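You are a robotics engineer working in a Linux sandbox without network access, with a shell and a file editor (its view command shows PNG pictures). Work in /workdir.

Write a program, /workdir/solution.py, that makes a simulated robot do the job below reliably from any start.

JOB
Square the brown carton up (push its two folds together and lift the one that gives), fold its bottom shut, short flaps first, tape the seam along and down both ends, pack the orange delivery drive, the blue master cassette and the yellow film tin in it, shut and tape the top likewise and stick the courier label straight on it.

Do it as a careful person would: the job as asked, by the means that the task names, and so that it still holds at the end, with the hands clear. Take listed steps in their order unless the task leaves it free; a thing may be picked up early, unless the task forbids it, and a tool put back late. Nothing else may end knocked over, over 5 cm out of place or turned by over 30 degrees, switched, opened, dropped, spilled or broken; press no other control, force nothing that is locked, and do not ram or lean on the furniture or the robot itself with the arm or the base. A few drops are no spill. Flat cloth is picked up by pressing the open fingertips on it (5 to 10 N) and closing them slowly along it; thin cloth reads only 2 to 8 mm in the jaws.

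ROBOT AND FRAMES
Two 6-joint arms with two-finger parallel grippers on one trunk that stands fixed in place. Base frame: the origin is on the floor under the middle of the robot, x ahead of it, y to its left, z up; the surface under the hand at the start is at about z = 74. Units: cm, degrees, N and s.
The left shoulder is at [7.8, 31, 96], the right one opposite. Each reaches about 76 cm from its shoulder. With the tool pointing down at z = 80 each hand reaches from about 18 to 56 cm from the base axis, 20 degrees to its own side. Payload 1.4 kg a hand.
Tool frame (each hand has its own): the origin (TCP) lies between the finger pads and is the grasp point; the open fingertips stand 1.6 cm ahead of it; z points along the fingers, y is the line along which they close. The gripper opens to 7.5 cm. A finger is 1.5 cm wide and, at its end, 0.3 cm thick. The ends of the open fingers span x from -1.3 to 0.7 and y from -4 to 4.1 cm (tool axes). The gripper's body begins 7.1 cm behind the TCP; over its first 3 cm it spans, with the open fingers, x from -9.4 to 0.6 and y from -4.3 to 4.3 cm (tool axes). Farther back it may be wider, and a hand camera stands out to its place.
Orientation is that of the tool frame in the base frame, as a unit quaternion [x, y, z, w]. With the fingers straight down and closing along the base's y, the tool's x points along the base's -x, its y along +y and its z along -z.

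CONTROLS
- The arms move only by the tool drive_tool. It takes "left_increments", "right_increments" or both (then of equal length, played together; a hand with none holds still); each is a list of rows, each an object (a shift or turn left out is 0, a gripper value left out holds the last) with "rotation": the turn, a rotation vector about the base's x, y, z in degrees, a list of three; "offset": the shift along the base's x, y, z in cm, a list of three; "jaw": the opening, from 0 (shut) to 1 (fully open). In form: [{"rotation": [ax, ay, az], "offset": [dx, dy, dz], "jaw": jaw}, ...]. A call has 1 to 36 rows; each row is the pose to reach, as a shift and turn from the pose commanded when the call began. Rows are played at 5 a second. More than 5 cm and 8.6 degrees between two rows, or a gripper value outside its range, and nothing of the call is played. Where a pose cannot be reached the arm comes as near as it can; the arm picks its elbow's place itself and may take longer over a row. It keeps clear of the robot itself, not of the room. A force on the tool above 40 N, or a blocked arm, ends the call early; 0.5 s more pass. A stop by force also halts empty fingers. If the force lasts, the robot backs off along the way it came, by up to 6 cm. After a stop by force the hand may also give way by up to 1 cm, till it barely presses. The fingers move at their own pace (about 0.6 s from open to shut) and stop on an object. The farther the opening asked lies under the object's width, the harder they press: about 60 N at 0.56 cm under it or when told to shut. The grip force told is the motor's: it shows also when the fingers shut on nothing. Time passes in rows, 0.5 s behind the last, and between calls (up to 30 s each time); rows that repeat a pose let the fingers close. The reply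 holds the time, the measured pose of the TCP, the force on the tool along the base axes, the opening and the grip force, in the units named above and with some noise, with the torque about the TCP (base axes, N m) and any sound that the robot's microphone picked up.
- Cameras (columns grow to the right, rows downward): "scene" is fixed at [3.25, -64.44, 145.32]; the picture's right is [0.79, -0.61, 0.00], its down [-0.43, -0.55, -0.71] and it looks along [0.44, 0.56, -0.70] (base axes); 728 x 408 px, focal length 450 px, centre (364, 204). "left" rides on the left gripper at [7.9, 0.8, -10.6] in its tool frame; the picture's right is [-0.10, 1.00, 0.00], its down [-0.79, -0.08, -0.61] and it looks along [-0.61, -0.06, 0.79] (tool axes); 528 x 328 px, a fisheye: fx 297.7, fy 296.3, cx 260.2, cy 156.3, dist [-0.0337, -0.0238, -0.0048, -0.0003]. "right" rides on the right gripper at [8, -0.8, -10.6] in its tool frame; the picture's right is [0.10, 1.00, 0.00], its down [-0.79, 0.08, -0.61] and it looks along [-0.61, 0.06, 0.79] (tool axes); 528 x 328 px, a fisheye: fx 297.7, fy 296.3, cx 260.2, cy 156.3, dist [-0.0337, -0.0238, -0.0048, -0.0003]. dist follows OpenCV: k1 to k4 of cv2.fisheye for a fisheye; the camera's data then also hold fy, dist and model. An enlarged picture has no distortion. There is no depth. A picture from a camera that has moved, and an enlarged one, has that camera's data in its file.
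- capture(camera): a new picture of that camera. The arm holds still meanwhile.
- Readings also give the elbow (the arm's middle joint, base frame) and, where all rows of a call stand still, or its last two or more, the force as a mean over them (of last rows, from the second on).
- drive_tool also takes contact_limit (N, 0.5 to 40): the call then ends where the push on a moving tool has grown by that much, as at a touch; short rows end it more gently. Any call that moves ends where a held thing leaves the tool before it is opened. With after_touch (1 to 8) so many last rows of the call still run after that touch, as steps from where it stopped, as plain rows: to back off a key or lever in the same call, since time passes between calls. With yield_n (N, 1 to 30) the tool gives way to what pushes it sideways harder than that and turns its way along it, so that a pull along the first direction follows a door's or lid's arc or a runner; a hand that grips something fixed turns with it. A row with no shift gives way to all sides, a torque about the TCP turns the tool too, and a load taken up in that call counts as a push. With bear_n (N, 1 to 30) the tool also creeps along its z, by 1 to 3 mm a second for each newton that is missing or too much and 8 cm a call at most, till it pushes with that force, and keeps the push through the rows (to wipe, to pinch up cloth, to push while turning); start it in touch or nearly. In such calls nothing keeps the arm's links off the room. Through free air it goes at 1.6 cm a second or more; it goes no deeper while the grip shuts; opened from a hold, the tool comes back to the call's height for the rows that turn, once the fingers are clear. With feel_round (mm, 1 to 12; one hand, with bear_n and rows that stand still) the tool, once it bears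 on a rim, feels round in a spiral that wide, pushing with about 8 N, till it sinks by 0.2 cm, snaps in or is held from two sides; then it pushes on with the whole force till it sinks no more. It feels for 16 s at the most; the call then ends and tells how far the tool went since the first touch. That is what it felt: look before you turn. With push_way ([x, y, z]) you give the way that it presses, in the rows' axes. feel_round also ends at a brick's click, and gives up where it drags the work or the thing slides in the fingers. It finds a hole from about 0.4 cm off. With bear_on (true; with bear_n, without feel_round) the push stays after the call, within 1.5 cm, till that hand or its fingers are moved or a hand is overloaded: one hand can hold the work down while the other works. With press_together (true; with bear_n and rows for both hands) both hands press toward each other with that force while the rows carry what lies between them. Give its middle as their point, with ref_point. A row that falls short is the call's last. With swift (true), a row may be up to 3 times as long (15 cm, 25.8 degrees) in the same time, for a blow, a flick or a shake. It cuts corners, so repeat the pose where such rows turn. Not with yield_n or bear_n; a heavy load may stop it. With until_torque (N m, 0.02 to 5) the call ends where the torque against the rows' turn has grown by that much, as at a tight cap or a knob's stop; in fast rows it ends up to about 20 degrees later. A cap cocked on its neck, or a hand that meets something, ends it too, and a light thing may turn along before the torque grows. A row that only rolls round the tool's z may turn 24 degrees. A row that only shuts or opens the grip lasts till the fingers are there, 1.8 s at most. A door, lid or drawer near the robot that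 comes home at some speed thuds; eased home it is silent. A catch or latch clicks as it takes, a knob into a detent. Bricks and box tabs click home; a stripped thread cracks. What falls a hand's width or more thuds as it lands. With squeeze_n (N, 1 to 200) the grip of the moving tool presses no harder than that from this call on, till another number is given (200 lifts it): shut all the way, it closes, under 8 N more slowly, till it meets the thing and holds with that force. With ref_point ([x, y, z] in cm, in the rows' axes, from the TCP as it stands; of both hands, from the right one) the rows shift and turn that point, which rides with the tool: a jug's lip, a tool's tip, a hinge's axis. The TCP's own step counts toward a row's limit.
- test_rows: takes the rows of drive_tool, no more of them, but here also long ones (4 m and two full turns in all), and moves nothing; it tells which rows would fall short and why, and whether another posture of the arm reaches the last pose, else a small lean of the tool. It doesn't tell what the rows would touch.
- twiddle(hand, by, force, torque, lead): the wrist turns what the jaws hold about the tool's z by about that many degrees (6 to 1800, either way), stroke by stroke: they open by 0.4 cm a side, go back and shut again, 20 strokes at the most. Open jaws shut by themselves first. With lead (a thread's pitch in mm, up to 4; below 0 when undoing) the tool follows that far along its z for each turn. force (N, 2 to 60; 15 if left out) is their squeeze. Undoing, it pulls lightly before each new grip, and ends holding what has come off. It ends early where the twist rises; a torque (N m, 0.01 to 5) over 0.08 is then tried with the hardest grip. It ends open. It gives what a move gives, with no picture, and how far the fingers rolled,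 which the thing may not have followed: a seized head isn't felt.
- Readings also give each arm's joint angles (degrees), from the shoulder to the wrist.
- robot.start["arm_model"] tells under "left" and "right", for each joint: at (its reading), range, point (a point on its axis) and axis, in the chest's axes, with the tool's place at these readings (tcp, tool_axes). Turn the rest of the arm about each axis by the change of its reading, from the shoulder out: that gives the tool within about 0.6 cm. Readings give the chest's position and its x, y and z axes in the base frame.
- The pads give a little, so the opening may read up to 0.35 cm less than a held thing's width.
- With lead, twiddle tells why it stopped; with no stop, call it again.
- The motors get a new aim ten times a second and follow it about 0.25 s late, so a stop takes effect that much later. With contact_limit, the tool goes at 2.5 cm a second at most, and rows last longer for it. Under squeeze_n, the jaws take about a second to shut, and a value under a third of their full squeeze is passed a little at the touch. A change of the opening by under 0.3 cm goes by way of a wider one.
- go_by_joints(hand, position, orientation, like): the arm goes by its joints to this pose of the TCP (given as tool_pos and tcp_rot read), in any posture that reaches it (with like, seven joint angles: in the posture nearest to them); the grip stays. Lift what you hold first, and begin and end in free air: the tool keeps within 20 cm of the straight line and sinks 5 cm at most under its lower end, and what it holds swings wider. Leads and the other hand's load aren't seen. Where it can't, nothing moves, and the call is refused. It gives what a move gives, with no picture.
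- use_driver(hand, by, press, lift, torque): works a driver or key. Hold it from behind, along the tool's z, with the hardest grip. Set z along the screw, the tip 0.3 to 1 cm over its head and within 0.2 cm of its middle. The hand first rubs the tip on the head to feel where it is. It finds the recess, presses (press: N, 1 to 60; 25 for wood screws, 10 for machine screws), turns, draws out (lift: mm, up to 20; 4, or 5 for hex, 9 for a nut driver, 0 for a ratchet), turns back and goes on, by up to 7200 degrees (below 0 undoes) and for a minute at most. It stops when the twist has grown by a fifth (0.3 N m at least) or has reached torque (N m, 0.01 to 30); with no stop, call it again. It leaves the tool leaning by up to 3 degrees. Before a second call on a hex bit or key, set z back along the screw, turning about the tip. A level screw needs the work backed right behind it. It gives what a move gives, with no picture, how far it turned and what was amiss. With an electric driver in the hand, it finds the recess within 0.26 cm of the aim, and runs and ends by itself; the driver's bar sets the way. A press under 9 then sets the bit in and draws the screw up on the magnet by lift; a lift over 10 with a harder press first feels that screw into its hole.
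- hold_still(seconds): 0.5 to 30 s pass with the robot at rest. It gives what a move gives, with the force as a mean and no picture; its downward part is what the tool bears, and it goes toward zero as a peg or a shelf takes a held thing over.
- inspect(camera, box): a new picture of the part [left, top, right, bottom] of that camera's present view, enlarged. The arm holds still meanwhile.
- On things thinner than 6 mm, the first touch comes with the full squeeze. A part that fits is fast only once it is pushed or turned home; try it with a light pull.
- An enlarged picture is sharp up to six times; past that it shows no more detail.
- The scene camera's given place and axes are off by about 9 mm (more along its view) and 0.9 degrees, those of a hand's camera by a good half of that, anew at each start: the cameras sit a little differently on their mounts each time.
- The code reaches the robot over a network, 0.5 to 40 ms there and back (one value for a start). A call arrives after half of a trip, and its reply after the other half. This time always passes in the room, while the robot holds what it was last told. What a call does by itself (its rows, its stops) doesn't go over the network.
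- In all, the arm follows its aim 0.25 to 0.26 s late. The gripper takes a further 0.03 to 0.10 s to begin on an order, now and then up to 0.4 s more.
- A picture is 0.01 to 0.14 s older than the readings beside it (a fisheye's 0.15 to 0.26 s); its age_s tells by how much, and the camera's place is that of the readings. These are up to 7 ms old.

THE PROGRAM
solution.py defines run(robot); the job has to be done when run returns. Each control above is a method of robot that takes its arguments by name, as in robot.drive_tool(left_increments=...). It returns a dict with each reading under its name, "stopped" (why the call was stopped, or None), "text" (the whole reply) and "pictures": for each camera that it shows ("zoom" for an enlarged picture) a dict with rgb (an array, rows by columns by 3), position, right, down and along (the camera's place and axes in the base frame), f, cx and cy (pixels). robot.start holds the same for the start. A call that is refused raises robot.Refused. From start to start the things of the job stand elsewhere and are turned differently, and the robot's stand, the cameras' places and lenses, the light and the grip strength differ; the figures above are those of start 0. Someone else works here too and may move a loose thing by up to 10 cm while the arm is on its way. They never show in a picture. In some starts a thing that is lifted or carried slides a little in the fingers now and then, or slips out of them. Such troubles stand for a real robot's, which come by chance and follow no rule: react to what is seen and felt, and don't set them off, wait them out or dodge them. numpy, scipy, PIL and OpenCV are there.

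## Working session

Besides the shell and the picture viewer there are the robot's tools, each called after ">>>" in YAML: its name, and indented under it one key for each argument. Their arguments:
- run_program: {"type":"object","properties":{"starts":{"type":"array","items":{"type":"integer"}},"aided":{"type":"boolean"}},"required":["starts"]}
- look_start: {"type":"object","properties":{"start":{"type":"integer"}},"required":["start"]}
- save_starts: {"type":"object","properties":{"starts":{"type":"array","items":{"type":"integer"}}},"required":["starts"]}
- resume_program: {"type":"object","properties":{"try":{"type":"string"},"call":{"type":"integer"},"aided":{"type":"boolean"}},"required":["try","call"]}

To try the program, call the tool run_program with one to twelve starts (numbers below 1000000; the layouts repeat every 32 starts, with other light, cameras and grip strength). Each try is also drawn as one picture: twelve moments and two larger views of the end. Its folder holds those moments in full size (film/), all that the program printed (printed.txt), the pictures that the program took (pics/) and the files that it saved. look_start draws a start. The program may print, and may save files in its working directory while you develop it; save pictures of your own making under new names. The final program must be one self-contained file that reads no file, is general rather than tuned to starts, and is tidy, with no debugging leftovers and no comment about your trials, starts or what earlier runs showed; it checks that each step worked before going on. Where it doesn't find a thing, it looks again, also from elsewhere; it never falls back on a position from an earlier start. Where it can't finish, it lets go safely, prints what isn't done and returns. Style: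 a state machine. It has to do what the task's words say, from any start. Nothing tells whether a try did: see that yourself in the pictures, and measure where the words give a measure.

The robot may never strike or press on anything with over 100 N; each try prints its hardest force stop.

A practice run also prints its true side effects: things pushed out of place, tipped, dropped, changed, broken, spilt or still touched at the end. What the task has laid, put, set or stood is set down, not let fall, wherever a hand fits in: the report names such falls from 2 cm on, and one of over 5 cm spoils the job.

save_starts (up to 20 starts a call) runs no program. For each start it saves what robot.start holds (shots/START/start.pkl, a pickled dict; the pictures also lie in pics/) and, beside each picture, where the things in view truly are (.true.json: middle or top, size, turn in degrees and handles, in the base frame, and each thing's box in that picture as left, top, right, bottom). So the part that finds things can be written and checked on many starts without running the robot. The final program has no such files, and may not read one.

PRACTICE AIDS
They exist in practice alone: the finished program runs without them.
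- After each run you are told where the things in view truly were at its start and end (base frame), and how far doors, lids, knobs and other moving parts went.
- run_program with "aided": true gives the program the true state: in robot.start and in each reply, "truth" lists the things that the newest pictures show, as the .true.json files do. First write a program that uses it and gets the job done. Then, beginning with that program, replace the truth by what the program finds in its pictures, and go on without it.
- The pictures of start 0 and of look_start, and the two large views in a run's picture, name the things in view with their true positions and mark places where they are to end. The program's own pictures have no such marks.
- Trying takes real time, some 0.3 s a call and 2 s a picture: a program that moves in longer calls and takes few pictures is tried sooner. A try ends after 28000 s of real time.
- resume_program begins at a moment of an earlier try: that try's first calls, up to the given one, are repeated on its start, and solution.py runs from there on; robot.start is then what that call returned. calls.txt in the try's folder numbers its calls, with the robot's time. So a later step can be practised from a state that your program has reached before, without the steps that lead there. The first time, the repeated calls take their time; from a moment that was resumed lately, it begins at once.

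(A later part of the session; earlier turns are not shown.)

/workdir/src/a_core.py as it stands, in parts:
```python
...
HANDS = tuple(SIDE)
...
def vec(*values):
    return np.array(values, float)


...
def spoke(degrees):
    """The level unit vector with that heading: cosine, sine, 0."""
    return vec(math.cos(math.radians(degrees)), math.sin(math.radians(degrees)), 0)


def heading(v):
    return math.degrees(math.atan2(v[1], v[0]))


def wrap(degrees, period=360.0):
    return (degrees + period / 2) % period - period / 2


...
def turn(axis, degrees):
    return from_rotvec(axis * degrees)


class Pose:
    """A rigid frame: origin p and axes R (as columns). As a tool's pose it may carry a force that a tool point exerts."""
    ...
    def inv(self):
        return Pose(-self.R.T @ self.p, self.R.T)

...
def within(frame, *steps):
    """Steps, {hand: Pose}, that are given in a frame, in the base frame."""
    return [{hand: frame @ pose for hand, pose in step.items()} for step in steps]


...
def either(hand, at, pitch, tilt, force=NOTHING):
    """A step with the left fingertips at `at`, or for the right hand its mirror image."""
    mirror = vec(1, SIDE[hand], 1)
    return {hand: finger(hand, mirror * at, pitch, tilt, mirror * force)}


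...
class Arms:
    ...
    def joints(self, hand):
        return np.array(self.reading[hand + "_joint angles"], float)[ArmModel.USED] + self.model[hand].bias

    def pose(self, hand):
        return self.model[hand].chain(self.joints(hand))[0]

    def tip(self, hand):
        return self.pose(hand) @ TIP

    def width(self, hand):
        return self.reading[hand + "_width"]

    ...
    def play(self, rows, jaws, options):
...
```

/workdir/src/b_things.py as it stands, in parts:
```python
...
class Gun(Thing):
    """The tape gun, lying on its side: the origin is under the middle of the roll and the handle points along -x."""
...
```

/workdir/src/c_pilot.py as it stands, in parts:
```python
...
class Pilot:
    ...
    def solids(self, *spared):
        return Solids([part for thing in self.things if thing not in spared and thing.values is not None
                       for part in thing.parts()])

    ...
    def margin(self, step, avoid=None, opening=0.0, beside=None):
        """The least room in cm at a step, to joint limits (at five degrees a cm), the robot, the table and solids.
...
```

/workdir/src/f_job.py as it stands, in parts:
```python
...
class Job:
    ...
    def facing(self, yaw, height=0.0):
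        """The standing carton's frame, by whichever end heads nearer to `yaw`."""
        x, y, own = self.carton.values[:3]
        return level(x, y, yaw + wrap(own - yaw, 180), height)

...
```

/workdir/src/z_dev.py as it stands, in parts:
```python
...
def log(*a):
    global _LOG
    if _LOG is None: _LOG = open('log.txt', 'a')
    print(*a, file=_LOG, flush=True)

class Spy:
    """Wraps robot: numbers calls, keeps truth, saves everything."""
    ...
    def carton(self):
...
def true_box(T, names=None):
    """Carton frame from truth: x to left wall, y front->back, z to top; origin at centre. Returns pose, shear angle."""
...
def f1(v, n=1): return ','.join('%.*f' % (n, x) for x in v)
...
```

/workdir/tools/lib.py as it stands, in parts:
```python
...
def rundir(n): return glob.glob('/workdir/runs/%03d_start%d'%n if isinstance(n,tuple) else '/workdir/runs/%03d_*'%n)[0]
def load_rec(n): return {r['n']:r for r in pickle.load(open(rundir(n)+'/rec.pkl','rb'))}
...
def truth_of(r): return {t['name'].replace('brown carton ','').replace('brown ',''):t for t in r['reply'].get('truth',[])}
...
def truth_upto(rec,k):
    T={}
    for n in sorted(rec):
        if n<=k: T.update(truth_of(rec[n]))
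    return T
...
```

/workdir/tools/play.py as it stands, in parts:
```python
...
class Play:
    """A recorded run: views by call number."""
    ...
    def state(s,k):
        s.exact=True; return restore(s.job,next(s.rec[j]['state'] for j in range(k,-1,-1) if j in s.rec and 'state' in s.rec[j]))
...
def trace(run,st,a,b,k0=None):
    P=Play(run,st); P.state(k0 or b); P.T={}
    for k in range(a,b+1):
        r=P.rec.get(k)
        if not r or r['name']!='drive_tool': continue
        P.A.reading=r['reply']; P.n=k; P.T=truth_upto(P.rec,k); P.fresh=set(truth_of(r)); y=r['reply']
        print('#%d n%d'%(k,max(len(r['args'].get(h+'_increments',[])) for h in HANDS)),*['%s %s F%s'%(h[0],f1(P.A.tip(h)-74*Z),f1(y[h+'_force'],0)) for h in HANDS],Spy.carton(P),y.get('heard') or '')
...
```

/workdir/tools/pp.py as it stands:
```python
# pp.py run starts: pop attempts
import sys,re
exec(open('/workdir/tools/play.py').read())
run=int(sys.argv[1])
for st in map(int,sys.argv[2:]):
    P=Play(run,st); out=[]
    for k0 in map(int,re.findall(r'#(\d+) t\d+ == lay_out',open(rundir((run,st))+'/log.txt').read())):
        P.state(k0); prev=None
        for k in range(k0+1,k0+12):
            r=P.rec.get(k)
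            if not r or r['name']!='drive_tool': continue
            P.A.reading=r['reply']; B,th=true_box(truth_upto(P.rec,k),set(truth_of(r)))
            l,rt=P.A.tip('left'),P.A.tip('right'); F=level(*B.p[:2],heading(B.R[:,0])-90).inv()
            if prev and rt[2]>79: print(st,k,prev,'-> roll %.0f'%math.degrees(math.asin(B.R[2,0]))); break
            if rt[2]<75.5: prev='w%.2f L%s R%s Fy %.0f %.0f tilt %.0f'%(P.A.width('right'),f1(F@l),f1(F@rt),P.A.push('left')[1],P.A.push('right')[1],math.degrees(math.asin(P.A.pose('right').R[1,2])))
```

```bash
cd /workdir && python3 tools/pp.py 74 32 33 34 35 36 37 38 39 40 41 42 43 2>&1 | cut -c1-150; grep -h -E '== square_up|square_up:' runs/074_*/log.txt | cut -c1-40 | paste -sd' ' | fold -w 200; python3 - <<'E'
exec(open('/workdir/tools/play.py').read())
trace(74,32,120,131,119)
E
```

```text
32 125 w1.04 L0.3,16.2,0.1 R-1.3,-17.3,0.8 Fy 47 -45 tilt 30 -> roll 0
32 177 w1.43 L0.4,16.2,0.1 R-1.4,-17.5,0.8 Fy 49 -44 tilt 29 -> roll 0
32 229 w0.81 L0.4,16.2,0.1 R-1.5,-17.2,0.7 Fy 48 -44 tilt 29 -> roll 0
32 281 w0.88 L0.4,16.2,0.1 R-1.1,-17.3,0.8 Fy 50 -44 tilt 30 -> roll 0
33 113 w0.92 L0.6,15.9,0.1 R-0.2,-16.6,0.5 Fy 46 -45 tilt 31 -> roll -11
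34 137 w0.99 L-1.4,16.7,0.0 R0.3,-16.9,0.6 Fy 49 -36 tilt 30 -> roll 0
34 190 w1.43 L-1.4,16.7,0.0 R0.1,-17.1,0.7 Fy 43 -39 tilt 30 -> roll -12
35 176 w0.99 L1.1,16.8,0.0 R-1.4,-17.3,1.0 Fy 46 -40 tilt 31 -> roll -11
36 138 w1.07 L-1.2,16.1,0.2 R-1.2,-17.1,0.8 Fy 44 -40 tilt 30 -> roll 0
36 192 w1.37 L-0.9,16.2,0.3 R-1.2,-17.3,0.9 Fy 50 -38 tilt 29 -> roll 0
36 245 w0.63 L-1.3,16.1,0.2 R-1.5,-16.9,0.7 Fy 50 -40 tilt 29 -> roll -12
37 126 w1.01 L-0.7,16.0,0.1 R-0.9,-16.8,0.6 Fy 44 -41 tilt 31 -> roll -12
38 101 w1.05 L-0.6,16.4,0.2 R-2.2,-16.7,0.7 Fy 46 -41 tilt 30 -> roll -11
39 125 w0.97 L-1.0,16.0,-0.1 R-1.6,-16.4,0.8 Fy 46 -42 tilt 30 -> roll 0
39 177 w1.35 L-0.9,16.0,0.0 R-1.7,-16.4,0.9 Fy 49 -41 tilt 29 -> roll 0
39 229 w0.65 L-0.7,16.1,-0.0 R-1.7,-16.2,0.7 Fy 49 -43 tilt 29 -> roll -12
40 152 w0.95 L-0.9,16.2,0.1 R-0.5,-16.8,0.7 Fy 44 -37 tilt 30 -> roll 0
40 204 w1.39 L-0.8,16.3,0.1 R-0.5,-17.0,0.9 Fy 48 -37 tilt 29 -> roll 0
40 257 w0.71 L-1.2,16.2,0.2 R-0.6,-16.8,0.7 Fy 49 -37 tilt 29 -> roll 0
40 309 w0.99 L-0.9,16.2,0.1 R-0.8,-16.8,0.7 Fy 47 -37 tilt 29 -> roll 0
41 113 w1.01 L-0.2,16.2,0.4 R-0.9,-17.2,0.9 Fy 44 -40 tilt 30 -> roll 0
41 165 w1.33 L-0.0,16.3,0.4 R-0.8,-17.4,0.9 Fy 47 -41 tilt 29 -> roll 0
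41 217 w0.70 L-0.2,16.2,0.5 R-1.2,-17.2,0.8 Fy 45 -43 tilt 29 -> roll -11
42 126 w0.97 L0.1,16.6,-0.1 R-1.2,-16.8,1.0 Fy 47 -42 tilt 30 -> roll 0
42 178 w1.36 L0.3,16.7,-0.1 R-1.2,-17.1,1.1 Fy 47 -43 tilt 29 -> roll 0
42 230 w0.59 L-0.1,16.6,-0.1 R-1.2,-16.8,0.9 Fy 51 -44 tilt 29 -> roll -11
43 115 w0.94 L-2.6,16.5,0.2 R-0.6,-16.6,0.4 Fy 47 -38 tilt 30 -> roll 0
43 167 w1.39 L-2.4,16.5,0.2 R-0.8,-16.9,0.5 Fy 45 -38 tilt 30 -> roll 0
43 219 w0.76 L-2.4,16.5,0.2 R-0.6,-16.6,0.3 Fy 47 -38 tilt 30 -> roll -11
!! #141 square_up: the carton did not op !! #193 square_up: the carton did not op !! #245 square_up: the carton did not op !! #297 square_up: the carton did not op #125 t158 == square_up L[10.2,13.6,-
7.9] !! #153 square_up: the carton did not op #202 t247 == square_up L[13.6,17.7,-10.9 #188 t219 == square_up R[-5.8,17.2,-14.5 !! #155 square_up: the carton did not op !! #209 square_up: the carton d
id not op #257 t315 == square_up R[-10.1,18.0,-11. #137 t162 == square_up R[-8.4,14.5,-16.3 #112 t134 == square_up L[10.7,13.7,-9.0] !! #141 square_up: the carton did not op !! #193 square_up: the car
ton did not op #241 t288 == square_up R[-9.8,18.1,-11.4 !! #168 square_up: the carton did not op !! #221 square_up: the carton did not op !! #273 square_up: the carton did not op !! #325 square_up: th
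e carton did not op !! #129 square_up: the carton did not op !! #181 square_up: the carton did not op #229 t277 == square_up R[-7.2,18.2,-14.0 !! #142 square_up: the carton did not op !! #194 square_u
p: the carton did not op #242 t293 == square_up R[-5.5,18.0,-14.0 !! #131 square_up: the carton did not op !! #183 square_up: the carton did not op #230 t284 == square_up R[-10.6,18.1,-12.
#120 n6 l 44.0,7.5,4.4 F-2,0,1 r 25.8,-18.2,19.2 F-0,-0,-0 box 42.9,-10.1,74.6 y-1 r0 p90 th2 
#121 n6 l 44.0,7.4,4.4 F-3,1,1 r 41.6,-28.8,4.8 F-4,1,1 box 42.9,-10.1,74.6 y-1 r0 p90 th2 
#122 n4 l 43.8,7.6,-0.0 F2,-2,3 r 41.5,-29.1,0.7 F-2,-0,5 box 42.9,-10.1,74.6 y-1 r0 p90 th2 
#123 n8 l 43.7,5.0,-0.0 F-4,9,4 r 41.3,-28.5,0.8 F2,-6,3 box 43.0,-11.2,74.6 y-1 r0 p90 th2 
#124 n8 l 43.7,5.0,0.1 F-0,3,3 r 41.2,-28.5,0.8 F1,-5,3 box 43.0,-11.2,74.6 y-1 r0 p90 th2 
#125 n9 l 43.4,4.6,0.1 F-0,0,2 r 40.4,-25.8,7.8 F-1,-2,-0 box 43.0,-11.6,74.6 y-1 r0 p90 th2 
#126 n4 l 42.9,3.7,0.3 F0,1,2 r 40.2,-24.8,8.3 F1,-0,-0 box 42.9,-12.6,74.6 y1 r0 p90 th2 
#127 n28 l 43.6,5.0,2.9 F1,-0,-2 r 41.0,-27.4,11.6 F0,1,-1 box 42.9,-12.6,74.6 y1 r0 p90 th2 
#128 n8 l 35.1,0.7,18.7 F-3,4,-2 r 41.1,-27.4,11.6 F-0,0,-1 box 42.9,-12.6,74.6 y1 r0 p90 th2 
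#129 n7 l 35.2,0.6,18.8 F-1,0,-0 r 30.7,-19.7,23.0 F-0,-0,-2 box 42.9,-12.6,74.6 y1 r0 p90 th2 
```

```bash
cd /workdir && python3 - <<'E'
exec(open('/workdir/tools/play.py').read())
for st,k in ((33,113),(34,190),(35,176),(36,245),(37,126),(38,101),(39,229),(41,217),(42,230),(43,219)):
    rec=load_rec((74,st)); out=[]
    for j in range(k,k+9):
        r=rec[j]
        if r['name']!='drive_tool': continue
        n=len(r['args'].get('right_increments',[]))
        B,th=true_box(truth_upto(rec,j),set(truth_of(r)))
        out.append('%.0fN/th%.0f'%(r['reply']['right_force'][1],th))
        if n>20: break
    print(st,'w%.2f'%rec[k]['reply']['right_width'],*out)
E
```

```text
33 w0.89 -5N/th2 -7N/th2 -10N/th2 -8N/th36 -12N/th44 -0N/th44
34 w1.40 -5N/th2 -6N/th2 -9N/th2 -12N/th9 -6N/th52 1N/th44
35 w0.98 -6N/th2 -7N/th2 -10N/th4 -10N/th38 -12N/th46 -0N/th45
36 w0.59 -6N/th2 -6N/th2 -8N/th2 -12N/th2 -12N/th42 0N/th43
37 w1.01 -4N/th2 -8N/th2 -10N/th6 -9N/th40 0N/th43
38 w1.01 -4N/th2 -6N/th2 -9N/th5 -9N/th40 0N/th44
39 w0.65 -4N/th2 -7N/th2 -10N/th2 -11N/th2 -12N/th43 1N/th43
41 w0.67 -5N/th2 -7N/th2 -9N/th2 -11N/th8 -11N/th45 2N/th43
42 w0.59 -4N/th2 -8N/th2 -11N/th2 -11N/th4 -12N/th46 1N/th43
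43 w0.76 -5N/th2 -6N/th2 -9N/th3 -6N/th38 2N/th43
```

```bash
cd /workdir && python3 - <<'E'
exec(open('/workdir/tools/play.py').read())
trace(74,33,372,378,371)
print()
trace(74,33,384,404,383)
print()
trace(74,37,380,388,379)
E
grep -h front runs/074_start3[37]/log.txt; sed -n '/^#379/,/#392/p' runs/074_start37/log.txt | cut -c1-150;  awk '$1>=383 && $1<=404' runs/074_start33/shares.txt
```

```text
#372 n7 l 46.0,13.2,14.9 F-6,-1,-0 r 26.7,-9.0,20.4 F0,1,0 box 37.4,2.2,79.0 y-40 r0 p-0 th87 bot 94?/96?/90?/90 top 0/1/0/1 
#373 n10 l 46.0,13.1,14.9 F-0,-0,-1 r 28.3,-6.5,15.3 F0,1,2 box 37.4,2.2,79.0 y-40 r0 p-0 th87 bot 94?/96?/90?/90 top 0/1/0/1 
#374 n16 l 47.3,7.3,9.4 F-0,-1,12 r 33.9,0.2,9.4 F0,-2,13 box 38.1,2.7,79.0 y-41 r0 p-0 th87 bot 94?/96?/90?/90 top 102/95/0/0 
#375 n6 l 42.4,6.6,7.6 F1,-2,4 r 31.6,-2.5,5.0 F2,1,5 box 37.7,2.8,79.0 y-40 r0 p0 th87 bot 94?/96?/90?/90 top 115/158/0/-3 
#376 n14 l 42.3,8.4,19.4 F-1,-0,0 r 32.7,-1.6,19.9 F0,1,-1 box 37.5,3.3,79.0 y-37 r0 p0 th87 bot 94?/96?/90?/90 top 89/95/0/-1 
#377 n10 l 42.3,8.4,19.3 F0,-1,0 r 26.8,-9.0,20.7 F-2,-1,-1 box 37.5,3.3,79.0 y-37 r0 p0 th87 bot 94?/96?/90?/90 top 61/95/0/-1 
#378 n6 l 30.8,8.8,19.7 F-2,2,-2 r 26.8,-9.0,20.7 F1,2,0 box 37.5,3.3,79.0 y-37 r0 p0 th87 bot 94?/96?/90?/90 top 61/95/0/-1 

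#384 n7 l 34.5,35.2,21.2 F2,-0,1 r 26.8,-9.0,20.7 F0,1,0 box 37.5,3.3,79.0 y-37 r0 p0 th87 bot 90/96?/90?/90? top 61/95/0/-1 
#385 n5 l 34.5,35.2,21.1 F1,-0,0 r 44.0,0.3,18.0 F-5,-3,-1 box 37.5,3.3,79.0 y-37 r0 p0 th87 bot 90/96?/90?/90? top 61/95/0/-1 
#386 n5 l 34.5,35.2,21.1 F-0,0,-1 r 43.9,0.4,13.0 F-4,-3,-2 box 37.5,3.3,79.0 y-37 r0 p0 th87 bot 90/96?/90?/90? top 61/95/0/-1 
#387 n1 l 34.5,35.2,21.2 F2,-1,0 r 44.0,0.4,13.1 F-2,-2,-1 box 37.7,3.1,79.0 y-36 r0 p-0 th87 bot 90/96?/90?/90? top 61/95/0/-1 
#388 n14 l 34.5,35.2,21.2 F1,-0,-0 r 41.9,-10.2,12.8 F1,1,1 box 43.3,-3.7,79.0 y-115 r0 p-0 th87 bot 90/96?/90?/90? top 61/94/0/-1 
#389 n1 l 34.5,35.2,21.2 F1,0,1 r 41.8,-10.2,12.8 F1,-1,-0 box 43.3,-3.7,79.0 y-115 r0 p-0 th87 bot 90/96?/90?/90? top 61/94/0/-1 
#390 n4 l 34.5,35.2,21.2 F1,0,-1 r 41.8,-10.8,17.7 F4,3,1 box 43.3,-3.7,79.0 y-115 r0 p-0 th87 bot 90/96?/90?/90? top 61/94/0/-1 
#391 n7 l 32.0,5.5,20.7 F-2,3,-2 r 41.8,-10.8,17.7 F1,1,1 box 43.3,-3.7,79.0 y-115 r0 p-0 th87 bot 90/96?/90?/90? top 61/94/0/-1 
#392 n8 l 32.1,5.5,20.7 F0,0,-0 r 32.3,-12.8,23.2 F-3,-2,-2 box 43.3,-3.7,79.0 y-115 r0 p-0 th87 bot 90/96?/90?/90? top 61/94/0/-1 
#398 n7 l 49.1,4.2,15.1 F-5,1,1 r 32.3,-12.8,23.2 F-2,-1,-0 box 43.3,-3.7,79.0 y-115 r0 p0 th87 bot 90/96?/90?/90 top 61/94/0/-1 
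#399 n9 l 49.2,4.2,15.2 F1,0,-0 r 40.1,-12.0,15.1 F1,-0,0 box 43.3,-3.7,79.0 y-115 r0 p0 th87 bot 90/96?/90?/90 top 61/94/0/-1 
#400 n15 l 48.1,1.4,8.8 F5,8,11 r 39.9,-9.1,8.1 F-10,-15,13 box 43.9,-3.8,79.0 y-116 r0 p-0 th87 bot 90/96?/90?/90 top 61/86/1/2 
#401 n4 l 45.1,0.5,17.0 F0,-1,-2 r 37.3,-11.1,4.0 F2,1,-1 box 41.6,-5.2,79.0 y-110 r0 p0 th87 bot 90/96?/90?/90 top 61/86/0/1 
#402 n3 l 42.0,-0.7,16.7 F2,-0,-0 r 37.3,-11.1,4.0 F-0,-0,0 box 41.3,-5.3,79.0 y-108 r0 p0 th87 bot 90/96?/90?/90 top 61/86/0/1 
#403 n14 l 39.9,0.6,9.1 F4,1,23 r 37.2,-11.1,4.0 F0,-1,-1 box 41.3,-5.3,79.0 y-108 r0 p0 th87 bot 89/96?/90?/90 top 61/95/0/4 
#404 n3 l 39.9,0.5,9.1 F4,0,25 r 39.9,-12.8,15.6 F-2,2,-2 box 41.3,-5.3,79.0 y-108 r0 p0 th87 bot 89/96?/90?/90 top 61/95/0/4 

#380 n6 l 33.6,35.7,21.0 F2,0,1 r 26.2,-9.2,21.0 F1,0,-0 box 38.4,2.4,79.0 y-32 r0 p0 th87 bot 93/97?/90?/90 top 0/1/3/1 
#381 n9 l 33.6,35.7,21.0 F1,1,-0 r 29.7,-8.1,15.5 F1,0,1 box 38.4,2.4,79.0 y-32 r0 p0 th87 bot 93/97?/90?/90 top 0/1/3/1 
#382 n8 l 44.5,14.2,15.2 F-6,0,-1 r 29.7,-8.0,15.6 F0,1,0 box 38.4,2.4,79.0 y-32 r0 p0 th87 bot 93/97?/90?/90 top 0/1/3/1 
#383 n16 l 44.8,12.3,8.5 F1,6,21 r 29.9,-7.0,8.7 F-8,-15,23 box 38.7,2.3,79.0 y-34 r-0 p0 th87 bot 92/97?/90?/90 top 2/2/3/1 
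#384 n6 l 44.6,11.9,8.6 F4,12,10 r 29.5,-7.2,8.4 F-6,-12,31 box 38.7,2.3,79.0 y-34 r0 p0 th87 bot 92/97?/90?/90 top 2/2/3/1 
#385 n14 l 42.5,11.0,18.7 F0,4,-6 r 30.7,-5.4,18.1 F-3,-6,-4 box 36.9,3.0,87.0 y-35 r-2 p10 th87 bot 91/97?/90?/90 top 2/3/3/1 
#386 n4 l 27.6,12.5,23.7 F2,-3,1 r 32.3,-4.3,19.0 F1,-0,-2 box 24.1,5.9,78.4 y-0 r0 p-10 th87 bot 90/97?/90?/90 top 1/1/3/2 thud
#387 n9 l 27.4,11.7,23.6 F0,-0,1 r 26.3,-9.3,21.1 F2,2,1 box 24.1,5.9,78.4 y-0 r0 p-10 th87 bot 90/97?/90?/90 top 1/1/3/2 
  front 24 flat 42,-3 tape 44,-5 -28 pack 38,3 50
  front 28 flat 44,-1 tape 44,-5 -28 pack 38,3 60
#379 t510 == look_inside L[2.1,13.9,13.4] F-0,0,1 w7.5| R[-16.3,3.6,10.7] F-0,-0,0 w7.5|  box 38.4,2.4,79.0 y-32 r0 p0 th87 bot 93/97?/90?/90 top 0/1/
   ['3.3,-1.0,-2.9 t8', '-5.8,-1.6,-2.7 t7', '0.7,-1.3,-1.4 t8']
  #386 heard: thud
  #392 see carton NO 0.16 err -0.6,-3.6,-51.2,36.6
383 carton 0.70 0.8,0.4,-0.5,0.1
397 carton 0.80 0.9,-0.0,-0.7,-0.1
```

```bash
cd /workdir && python3 - <<'E'
exec(open('/workdir/tools/play.py').read())
for st,ks in ((33,(373,374,375)),(34,None),(35,None)):
    import re
    P=Play(74,st)
    k0=int(re.findall(r'#(\d+) t\d+ == look_inside',open(rundir((74,st))+'/log.txt').read())[-1]); P.state(k0)
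    for k in range(k0+1,k0+14):
        r=P.rec[k]
        if r['name']!='drive_tool' or not ('left_increments' in r['args'] and 'right_increments' in r['args']): continue
        P.A.reading=r['reply']; P.n=k; P.T=truth_upto(P.rec,k); P.fresh=set(truth_of(r))
        B,th=true_box(P.T,P.fresh); F=Pose(B.p,turn(Z,wrap(heading(B.R[:,0]),180))).inv()
        print(st,k,*['%s %s z%s F%s J%s'%(h[0],f1(F@P.A.tip(h)),f1(np.degrees(np.arcsin((F@P.A.pose(h)).R[:2,2])),0),f1(F.R@r['reply'][h+'_force'],0),f1(P.A.joints(h),0)) for h in HANDS],Spy.carton(P)[-22:])
E
grep -A3 'look_inside' runs/074_start3[45]/log.txt | grep -E "\['|short_flaps" | cut -c1-220; ls runs/074_start33/film; grep -n -E '^ *37[3-6]\b' runs/074_start33/calls.txt | cut -c1-150
```

```text
33 374 l 9.6,-3.9,4.5 z-3,-46 F-1,-1,12 J24,24,119,-7,75,-12 r -4.6,1.5,4.4 z14,-16 F-1,-1,13 J49,23,107,35,106,85 /90?/90 top 102/95/0/0
33 375 l 5.9,-1.2,2.6 z-13,-37 F-0,-2,4 J25,24,119,3,69,-12 r -8.0,1.4,0.1 z5,-17 F2,-1,5 J49,28,110,36,107,87 0?/90 top 115/158/0/-3
33 376 l 7.0,-0.8,14.4 z-26,-30 F-1,1,0 J18,19,96,41,55,-21 r -6.8,0.9,15.0 z21,-17 F1,0,-1 J48,5,108,43,105,81 /90?/90 top 89/95/0/-1
34 463 l 7.5,2.2,-0.4 z-7,-18 F-4,0,5 J26,32,107,25,81,-4 r -5.8,1.4,1.8 z11,-17 F0,-1,2 J46,26,111,29,104,73 0?/90? top 129/155/0/0
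34 464 l 5.5,2.7,0.8 z-13,-16 F-2,-0,2 J27,30,106,28,76,-4 r -8.2,1.2,0.2 z5,-18 F4,1,6 J46,27,111,33,106,74 0?/90? top 159/133/0/0
34 465 l 6.9,2.2,14.2 z-24,-15 F-1,2,-2 J20,25,84,59,63,-12 r -6.9,1.2,15.1 z22,-17 F-0,1,-2 J44,4,109,40,100,68 /90?/90? top 93/95/0/0
35 447 l 10.3,-2.7,2.5 z-4,-43 F-3,-1,5 J22,26,118,-5,73,-14 r -5.9,1.9,4.8 z13,-17 F-4,0,15 J49,21,109,36,107,85 90?/90? top 146/93/0/0
35 448 l 7.1,-1.0,1.1 z-15,-32 F-1,-1,2 J23,26,118,6,69,-14 r -9.2,2.0,0.0 z2,-18 F1,-1,4 J49,27,112,37,107,87 ?/90? top 132/161/0/-1
35 449 l 8.3,-1.5,14.3 z-27,-28 F-0,0,-0 J16,21,93,43,55,-23 r -7.5,1.9,15.1 z20,-19 F-1,-0,-3 J49,3,110,43,106,82 90?/90? top 93/97/0/-1
runs/074_start34/log.txt-   ['-3.3,1.4,-2.5 t13', '5.8,1.3,-2.7 t6', '-0.7,1.4,-1.2 t13']
runs/074_start34/log.txt-#472 t639 == short_flaps L[2.2,14.2,13.2] F1,0,1 w7.5| R[-16.4,3.8,10.9] F0,0,-1 w7.5|  box 38.5,2.5,79.0 y-211 r-0 p0 th87 bot 96?/90/90/90? top 93/95/0/0
runs/074_start35/log.txt-   ['3.4,-0.9,-2.7 t12', '-5.7,-1.1,-2.5 t9', '0.8,-1.1,-1.3 t12']
runs/074_start35/log.txt-#456 t611 == short_flaps L[1.8,9.5,9.9] F0,0,-2 w7.5| R[-15.4,2.2,10.7] F-0,0,0 w7.5|  box 37.6,3.1,79.0 y-34 r0 p0 th87 bot 90/99?/90?/90 top 93/97/0/-1
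00_0s.png
01_49s.png
02_85s.png
03_142s.png
04_199s.png
05_293s.png
06_382s.png
07_514s.png
08_572s.png
09_667s.png
10_767s.png
11_825s.png
373:373 536.9 s drive_tool
374:374 540.6 s drive_tool
375:375 542.4 s drive_tool
376:376 545.9 s drive_tool
```

```bash
cd /workdir && python3 - <<'E'
exec(open('/workdir/tools/play.py').read())
P=Play(74,43); P.state(286)
for k in list(range(327,352))+list(range(386,395)):
    r=P.rec[k]
    if r['name']!='drive_tool': continue
    A=P.A; A.reading=r['reply']; T=truth_upto(P.rec,k); B,_=true_box(T); B=Pose(B.p+4.98*Z,turn(Z,wrap(heading(B.R[:,0])-30,180)+30))
    E=A.pose('right')@Gun.TAPING_HOLD.inv(); g=T['red tape gun']
    print(k,len(r['args'].get('right_increments',[])),f1(B.inv()@(E@Gun.ROLLER)),'F',f1(B.R.T@r['reply']['right_force'],0),'h',f1(E.inv()@g['handles'][0]),'c',f1(E.inv()@g['centre']),'w%.2f g%.0f'%(A.width('right'),r['reply']['right_grip_force']),r['reply'].get('heard') or '')
print(truth_upto(P.rec,449)['red tape gun'])
E
ls runs/074_start43 runs/074_start43/film | tr '\n' ' '
```

```text
327 4 -9.3,-0.7,1.6 F 1,-1,2 h -11.8,-3.0,2.6 c -2.4,-1.0,2.8 w2.18 g57 rip
328 0 -9.3,-0.6,1.6 F -0,0,2 h -11.8,-3.0,2.7 c -2.4,-0.9,2.9 w2.18 g57 
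329 0 -9.3,-0.6,1.6 F 1,0,2 h -11.8,-3.0,2.7 c -2.4,-0.9,2.9 w2.18 g57 
330 3 -10.3,-0.1,2.0 F 0,0,-2 h -11.9,-3.3,2.6 c -2.6,-1.2,2.7 w2.18 g57 
331 4 -12.4,-0.8,2.0 F -1,2,-3 h -11.8,-3.3,2.6 c -2.6,-1.3,2.7 w2.18 g57 
332 1 -12.5,-0.6,2.3 F -0,-0,-5 h -11.8,-3.3,2.6 c -2.6,-1.3,2.7 w2.18 g56 
333 3 -12.8,-0.6,-0.4 F -1,0,-3 h -11.8,-3.2,2.6 c -2.5,-1.2,2.7 w2.18 g56 
334 1 -12.7,-0.6,-0.4 F -1,-0,0 h -11.9,-3.3,2.7 c -2.7,-1.3,2.7 w2.18 g56 
335 1 -12.7,-0.6,-0.4 F -1,-0,-3 h -11.9,-3.3,2.7 c -2.7,-1.3,2.7 w2.18 g57 
336 1 -12.6,-0.6,-0.3 F -1,-1,-1 h -11.9,-3.3,2.7 c -2.6,-1.3,2.7 w2.18 g57 
337 2 -12.4,0.5,-0.3 F -6,0,1 h -12.0,-3.4,2.7 c -2.7,-1.3,2.7 w2.18 g57 rip
338 2 -12.0,0.1,-0.1 F -8,2,-2 h -12.2,-3.3,2.6 c -2.9,-1.4,2.5 w2.18 g57 
339 3 -13.2,0.2,0.3 F 2,-1,-6 h -11.8,-3.3,2.6 c -2.5,-1.4,2.7 w2.18 g57 
340 3 -12.6,-0.2,-0.2 F -1,2,-0 h -11.8,-3.1,2.7 c -2.5,-1.3,2.7 w2.18 g57 
341 2 -12.4,-0.1,-0.2 F -3,-2,2 h -12.0,-3.2,2.7 c -2.6,-1.2,2.8 w2.18 g56 
342 1 -12.5,-0.0,-0.3 F -2,-4,-1 h -11.9,-3.3,2.7 c -2.6,-1.3,2.8 w2.18 g56 
343 1 -12.4,-0.1,-0.3 F -3,-2,0 h -11.9,-3.3,2.7 c -2.7,-1.3,2.8 w2.18 g57 
344 1 -12.4,-0.1,-0.1 F -0,0,-6 h -11.9,-3.4,2.7 c -2.6,-1.4,2.7 w2.18 g57 
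345 0 -12.5,-0.4,-0.1 F 0,0,-5 h -11.8,-3.3,2.7 c -2.5,-1.3,2.7 w2.18 g57 
346 0 -12.5,-0.4,-0.1 F -0,-1,-5 h -11.8,-3.3,2.7 c -2.5,-1.3,2.7 w2.18 g57 
347 0 -12.5,-0.4,-0.1 F -1,0,-4 h -11.8,-3.3,2.7 c -2.5,-1.3,2.7 w2.18 g57 
348 19 -0.9,0.9,14.1 F -1,-0,-3 h -11.8,-2.3,2.6 c -2.3,-0.5,2.8 w2.18 g57 snap
349 19 32.3,-21.7,-6.3 F -5,1,-3 h -11.7,-2.7,2.3 c -2.4,-1.1,2.5 w2.18 g57 
350 6 32.4,-21.7,-12.9 F 1,-0,-3 h -11.7,-2.7,2.3 c -2.4,-1.0,2.6 w2.18 g57 
351 1 32.2,-22.1,-13.6 F 0,0,2 h -11.4,-2.7,2.5 c -2.1,-1.0,2.7 w2.18 g57 
387 1 34.6,-20.7,-4.7 F -2,0,-0 h -12.5,-2.6,-6.5 c -3.1,-0.8,-6.3 w6.01 g0 
388 6 34.6,-20.9,-13.5 F -0,1,0 h -12.4,-2.5,2.3 c -3.1,-0.7,2.6 w6.01 g0 
389 1 34.4,-20.8,-13.6 F -1,1,0 h -12.4,-2.7,2.4 c -3.1,-0.9,2.6 w2.18 g57 
390 6 34.7,-20.6,-4.9 F -0,0,-6 h -12.7,-2.6,2.3 c -3.3,-0.9,2.4 w2.18 g56 
393 28 11.2,-2.8,14.1 F -1,-1,0 h -17.3,26.4,-7.8 c -11.0,20.3,-11.7 w0.00 g44 thud
394 1 10.9,-1.7,17.3 F 5,0,4 h -18.8,28.8,-6.7 c -12.3,23.2,-11.1 w0.00 g44 
{'name': 'red tape gun', 'centre': [69.4, -34.9, 76.7], 'size': [30.7, 12.5, 5.8], 'yaw': 90.0, 'tilt': 176, 'foot_top_z': [72.7, 80.8], 'handles': [[67.7, -44.3, 76.1]]}
runs/074_start43: calls.txt film film.png log.txt my pics printed.txt rec.pkl shares.txt solution.py  runs/074_start43/film: 00_0s.png 01_32s.png 02_80s.png 03_124s.png 04_181s.png 05_224s.png 06_300s.png 07_370s.png 08_462s.png 09_509s.png 10_592s.png 11_616s.png 
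```

```bash
cd /workdir && cp -r src old/src_1145 && cat > /tmp/t1.py <<'E'
exec(open('/workdir/tools/play.py').read())
import re
for st in (33,35,37,34):
    P=Play(74,st); k0=int(re.findall(r'#(\d+) t\d+ == look_inside',open(rundir((74,st))+'/log.txt').read())[-1]); P.state(k0)
    J=P.job; carton=J.carton; P.A.reading=next(P.rec[j]['reply'] for j in range(k0,0,-1) if 'left_tool_pos' in P.rec[j]['reply'])
    for name,vals in (('here',carton.values.copy()),('flat90',vec(*J.flat_place.p[:2],90,90)),('flat70',vec(*J.flat_place.p[:2],70,90))):
        carton.values=vals
        frame = J.facing(90, carton.waist + carton.SHORT_HINGE) @ Pose(R=turn(Z, -90))
        out=[]
        for hand in HANDS:
          for pitch in (12,18):
            def on(angle, push=0.0, gap=0.0):
                c, s, _ = spoke(angle)
                normal = vec(0, c, s)
                at = vec(-1.5, 10.17 - 5.6 * s, 5.6 * c) + (0.4 + gap) * normal
                return either(hand, at, pitch, np.interp(angle, (25, 90, 155), (40, 18, 7)), -push * normal)
            steps=within(frame,on(0,0,3),on(30,5),on(60,5),on(120,5),on(156,6),on(75),on(75,0,9))
            out.append('%s%d %s'%(hand[0],pitch,f1([min(3,J.pilot.margin(s,J.pilot.solids(carton))) for s in steps])))
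        print(st,name,f1(vals[:3],0),*out)
E
python3 /tmp/t1.py
```

```text
33 here 38,3,50 l12 -4.7,-0.9,2.6,3.0,3.0,3.0,-0.4 l18 -2.4,0.8,3.0,3.0,3.0,3.0,1.5 r12 1.8,2.4,2.8,3.0,2.8,2.9,2.6 r18 1.8,2.4,2.8,3.0,1.4,2.9,2.6
33 flat90 42,-3,90 l12 3.0,3.0,3.0,3.0,3.0,3.0,3.0 l18 2.9,3.0,3.0,3.0,3.0,3.0,3.0 r12 3.0,3.0,3.0,3.0,3.0,3.0,3.0 r18 2.9,3.0,3.0,3.0,3.0,3.0,2.8
33 flat70 42,-3,70 l12 2.8,3.0,3.0,3.0,3.0,3.0,2.2 l18 3.0,3.0,3.0,3.0,3.0,3.0,3.0 r12 2.4,2.7,2.9,3.0,3.0,3.0,2.7 r18 2.3,2.5,2.8,3.0,3.0,2.9,2.6
35 here 39,3,50 l12 -5.7,-1.3,2.2,3.0,3.0,3.0,-0.7 l18 -3.0,0.3,3.0,3.0,3.0,3.0,1.2 r12 1.9,2.4,2.8,3.0,3.0,3.0,2.6 r18 1.8,2.4,2.8,3.0,1.8,3.0,2.6
35 flat90 44,-3,90 l12 3.0,3.0,3.0,3.0,3.0,3.0,3.0 l18 3.0,3.0,3.0,3.0,3.0,3.0,3.0 r12 3.0,3.0,3.0,3.0,3.0,3.0,3.0 r18 3.0,3.0,3.0,3.0,3.0,3.0,3.0
35 flat70 44,-3,70 l12 1.8,3.0,3.0,3.0,3.0,3.0,1.3 l18 3.0,3.0,3.0,3.0,3.0,3.0,3.0 r12 2.5,2.8,3.0,3.0,3.0,3.0,2.8 r18 2.4,2.7,2.9,3.0,3.0,3.0,2.7
37 here 39,2,58 l12 -0.2,2.4,3.0,3.0,3.0,3.0,2.0 l18 1.5,3.0,3.0,3.0,3.0,3.0,3.0 r12 1.9,2.4,2.8,3.0,3.0,2.9,2.6 r18 1.8,2.4,2.8,3.0,2.0,2.9,2.5
37 flat90 44,-1,90 l12 3.0,3.0,3.0,3.0,3.0,3.0,3.0 l18 3.0,3.0,3.0,3.0,3.0,3.0,3.0 r12 3.0,3.0,3.0,3.0,3.0,3.0,3.0 r18 3.0,3.0,3.0,3.0,3.0,3.0,3.0
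37 flat70 44,-1,70 l12 2.5,3.0,3.0,3.0,3.0,3.0,2.4 l18 3.0,3.0,3.0,3.0,3.0,3.0,3.0 r12 2.6,2.8,3.0,3.0,3.0,3.0,2.9 r18 2.4,2.7,3.0,3.0,3.0,3.0,2.8
34 here 38,3,59 l12 0.5,3.0,3.0,3.0,3.0,3.0,2.4 l18 2.1,3.0,3.0,3.0,3.0,3.0,3.0 r12 1.9,2.4,2.8,3.0,3.0,2.9,2.6 r18 1.8,2.4,2.8,3.0,1.7,2.9,2.5
34 flat90 42,-7,90 l12 3.0,3.0,3.0,3.0,3.0,3.0,3.0 l18 3.0,3.0,3.0,3.0,3.0,3.0,3.0 r12 3.0,3.0,3.0,3.0,3.0,3.0,2.9 r18 3.0,2.9,3.0,3.0,3.0,3.0,2.8
34 flat70 42,-7,70 l12 3.0,3.0,3.0,3.0,3.0,3.0,3.0 l18 3.0,3.0,3.0,3.0,3.0,3.0,3.0 r12 2.4,2.6,2.8,3.0,3.0,2.9,2.6 r18 2.3,2.5,2.7,3.0,3.0,2.8,2.4
```

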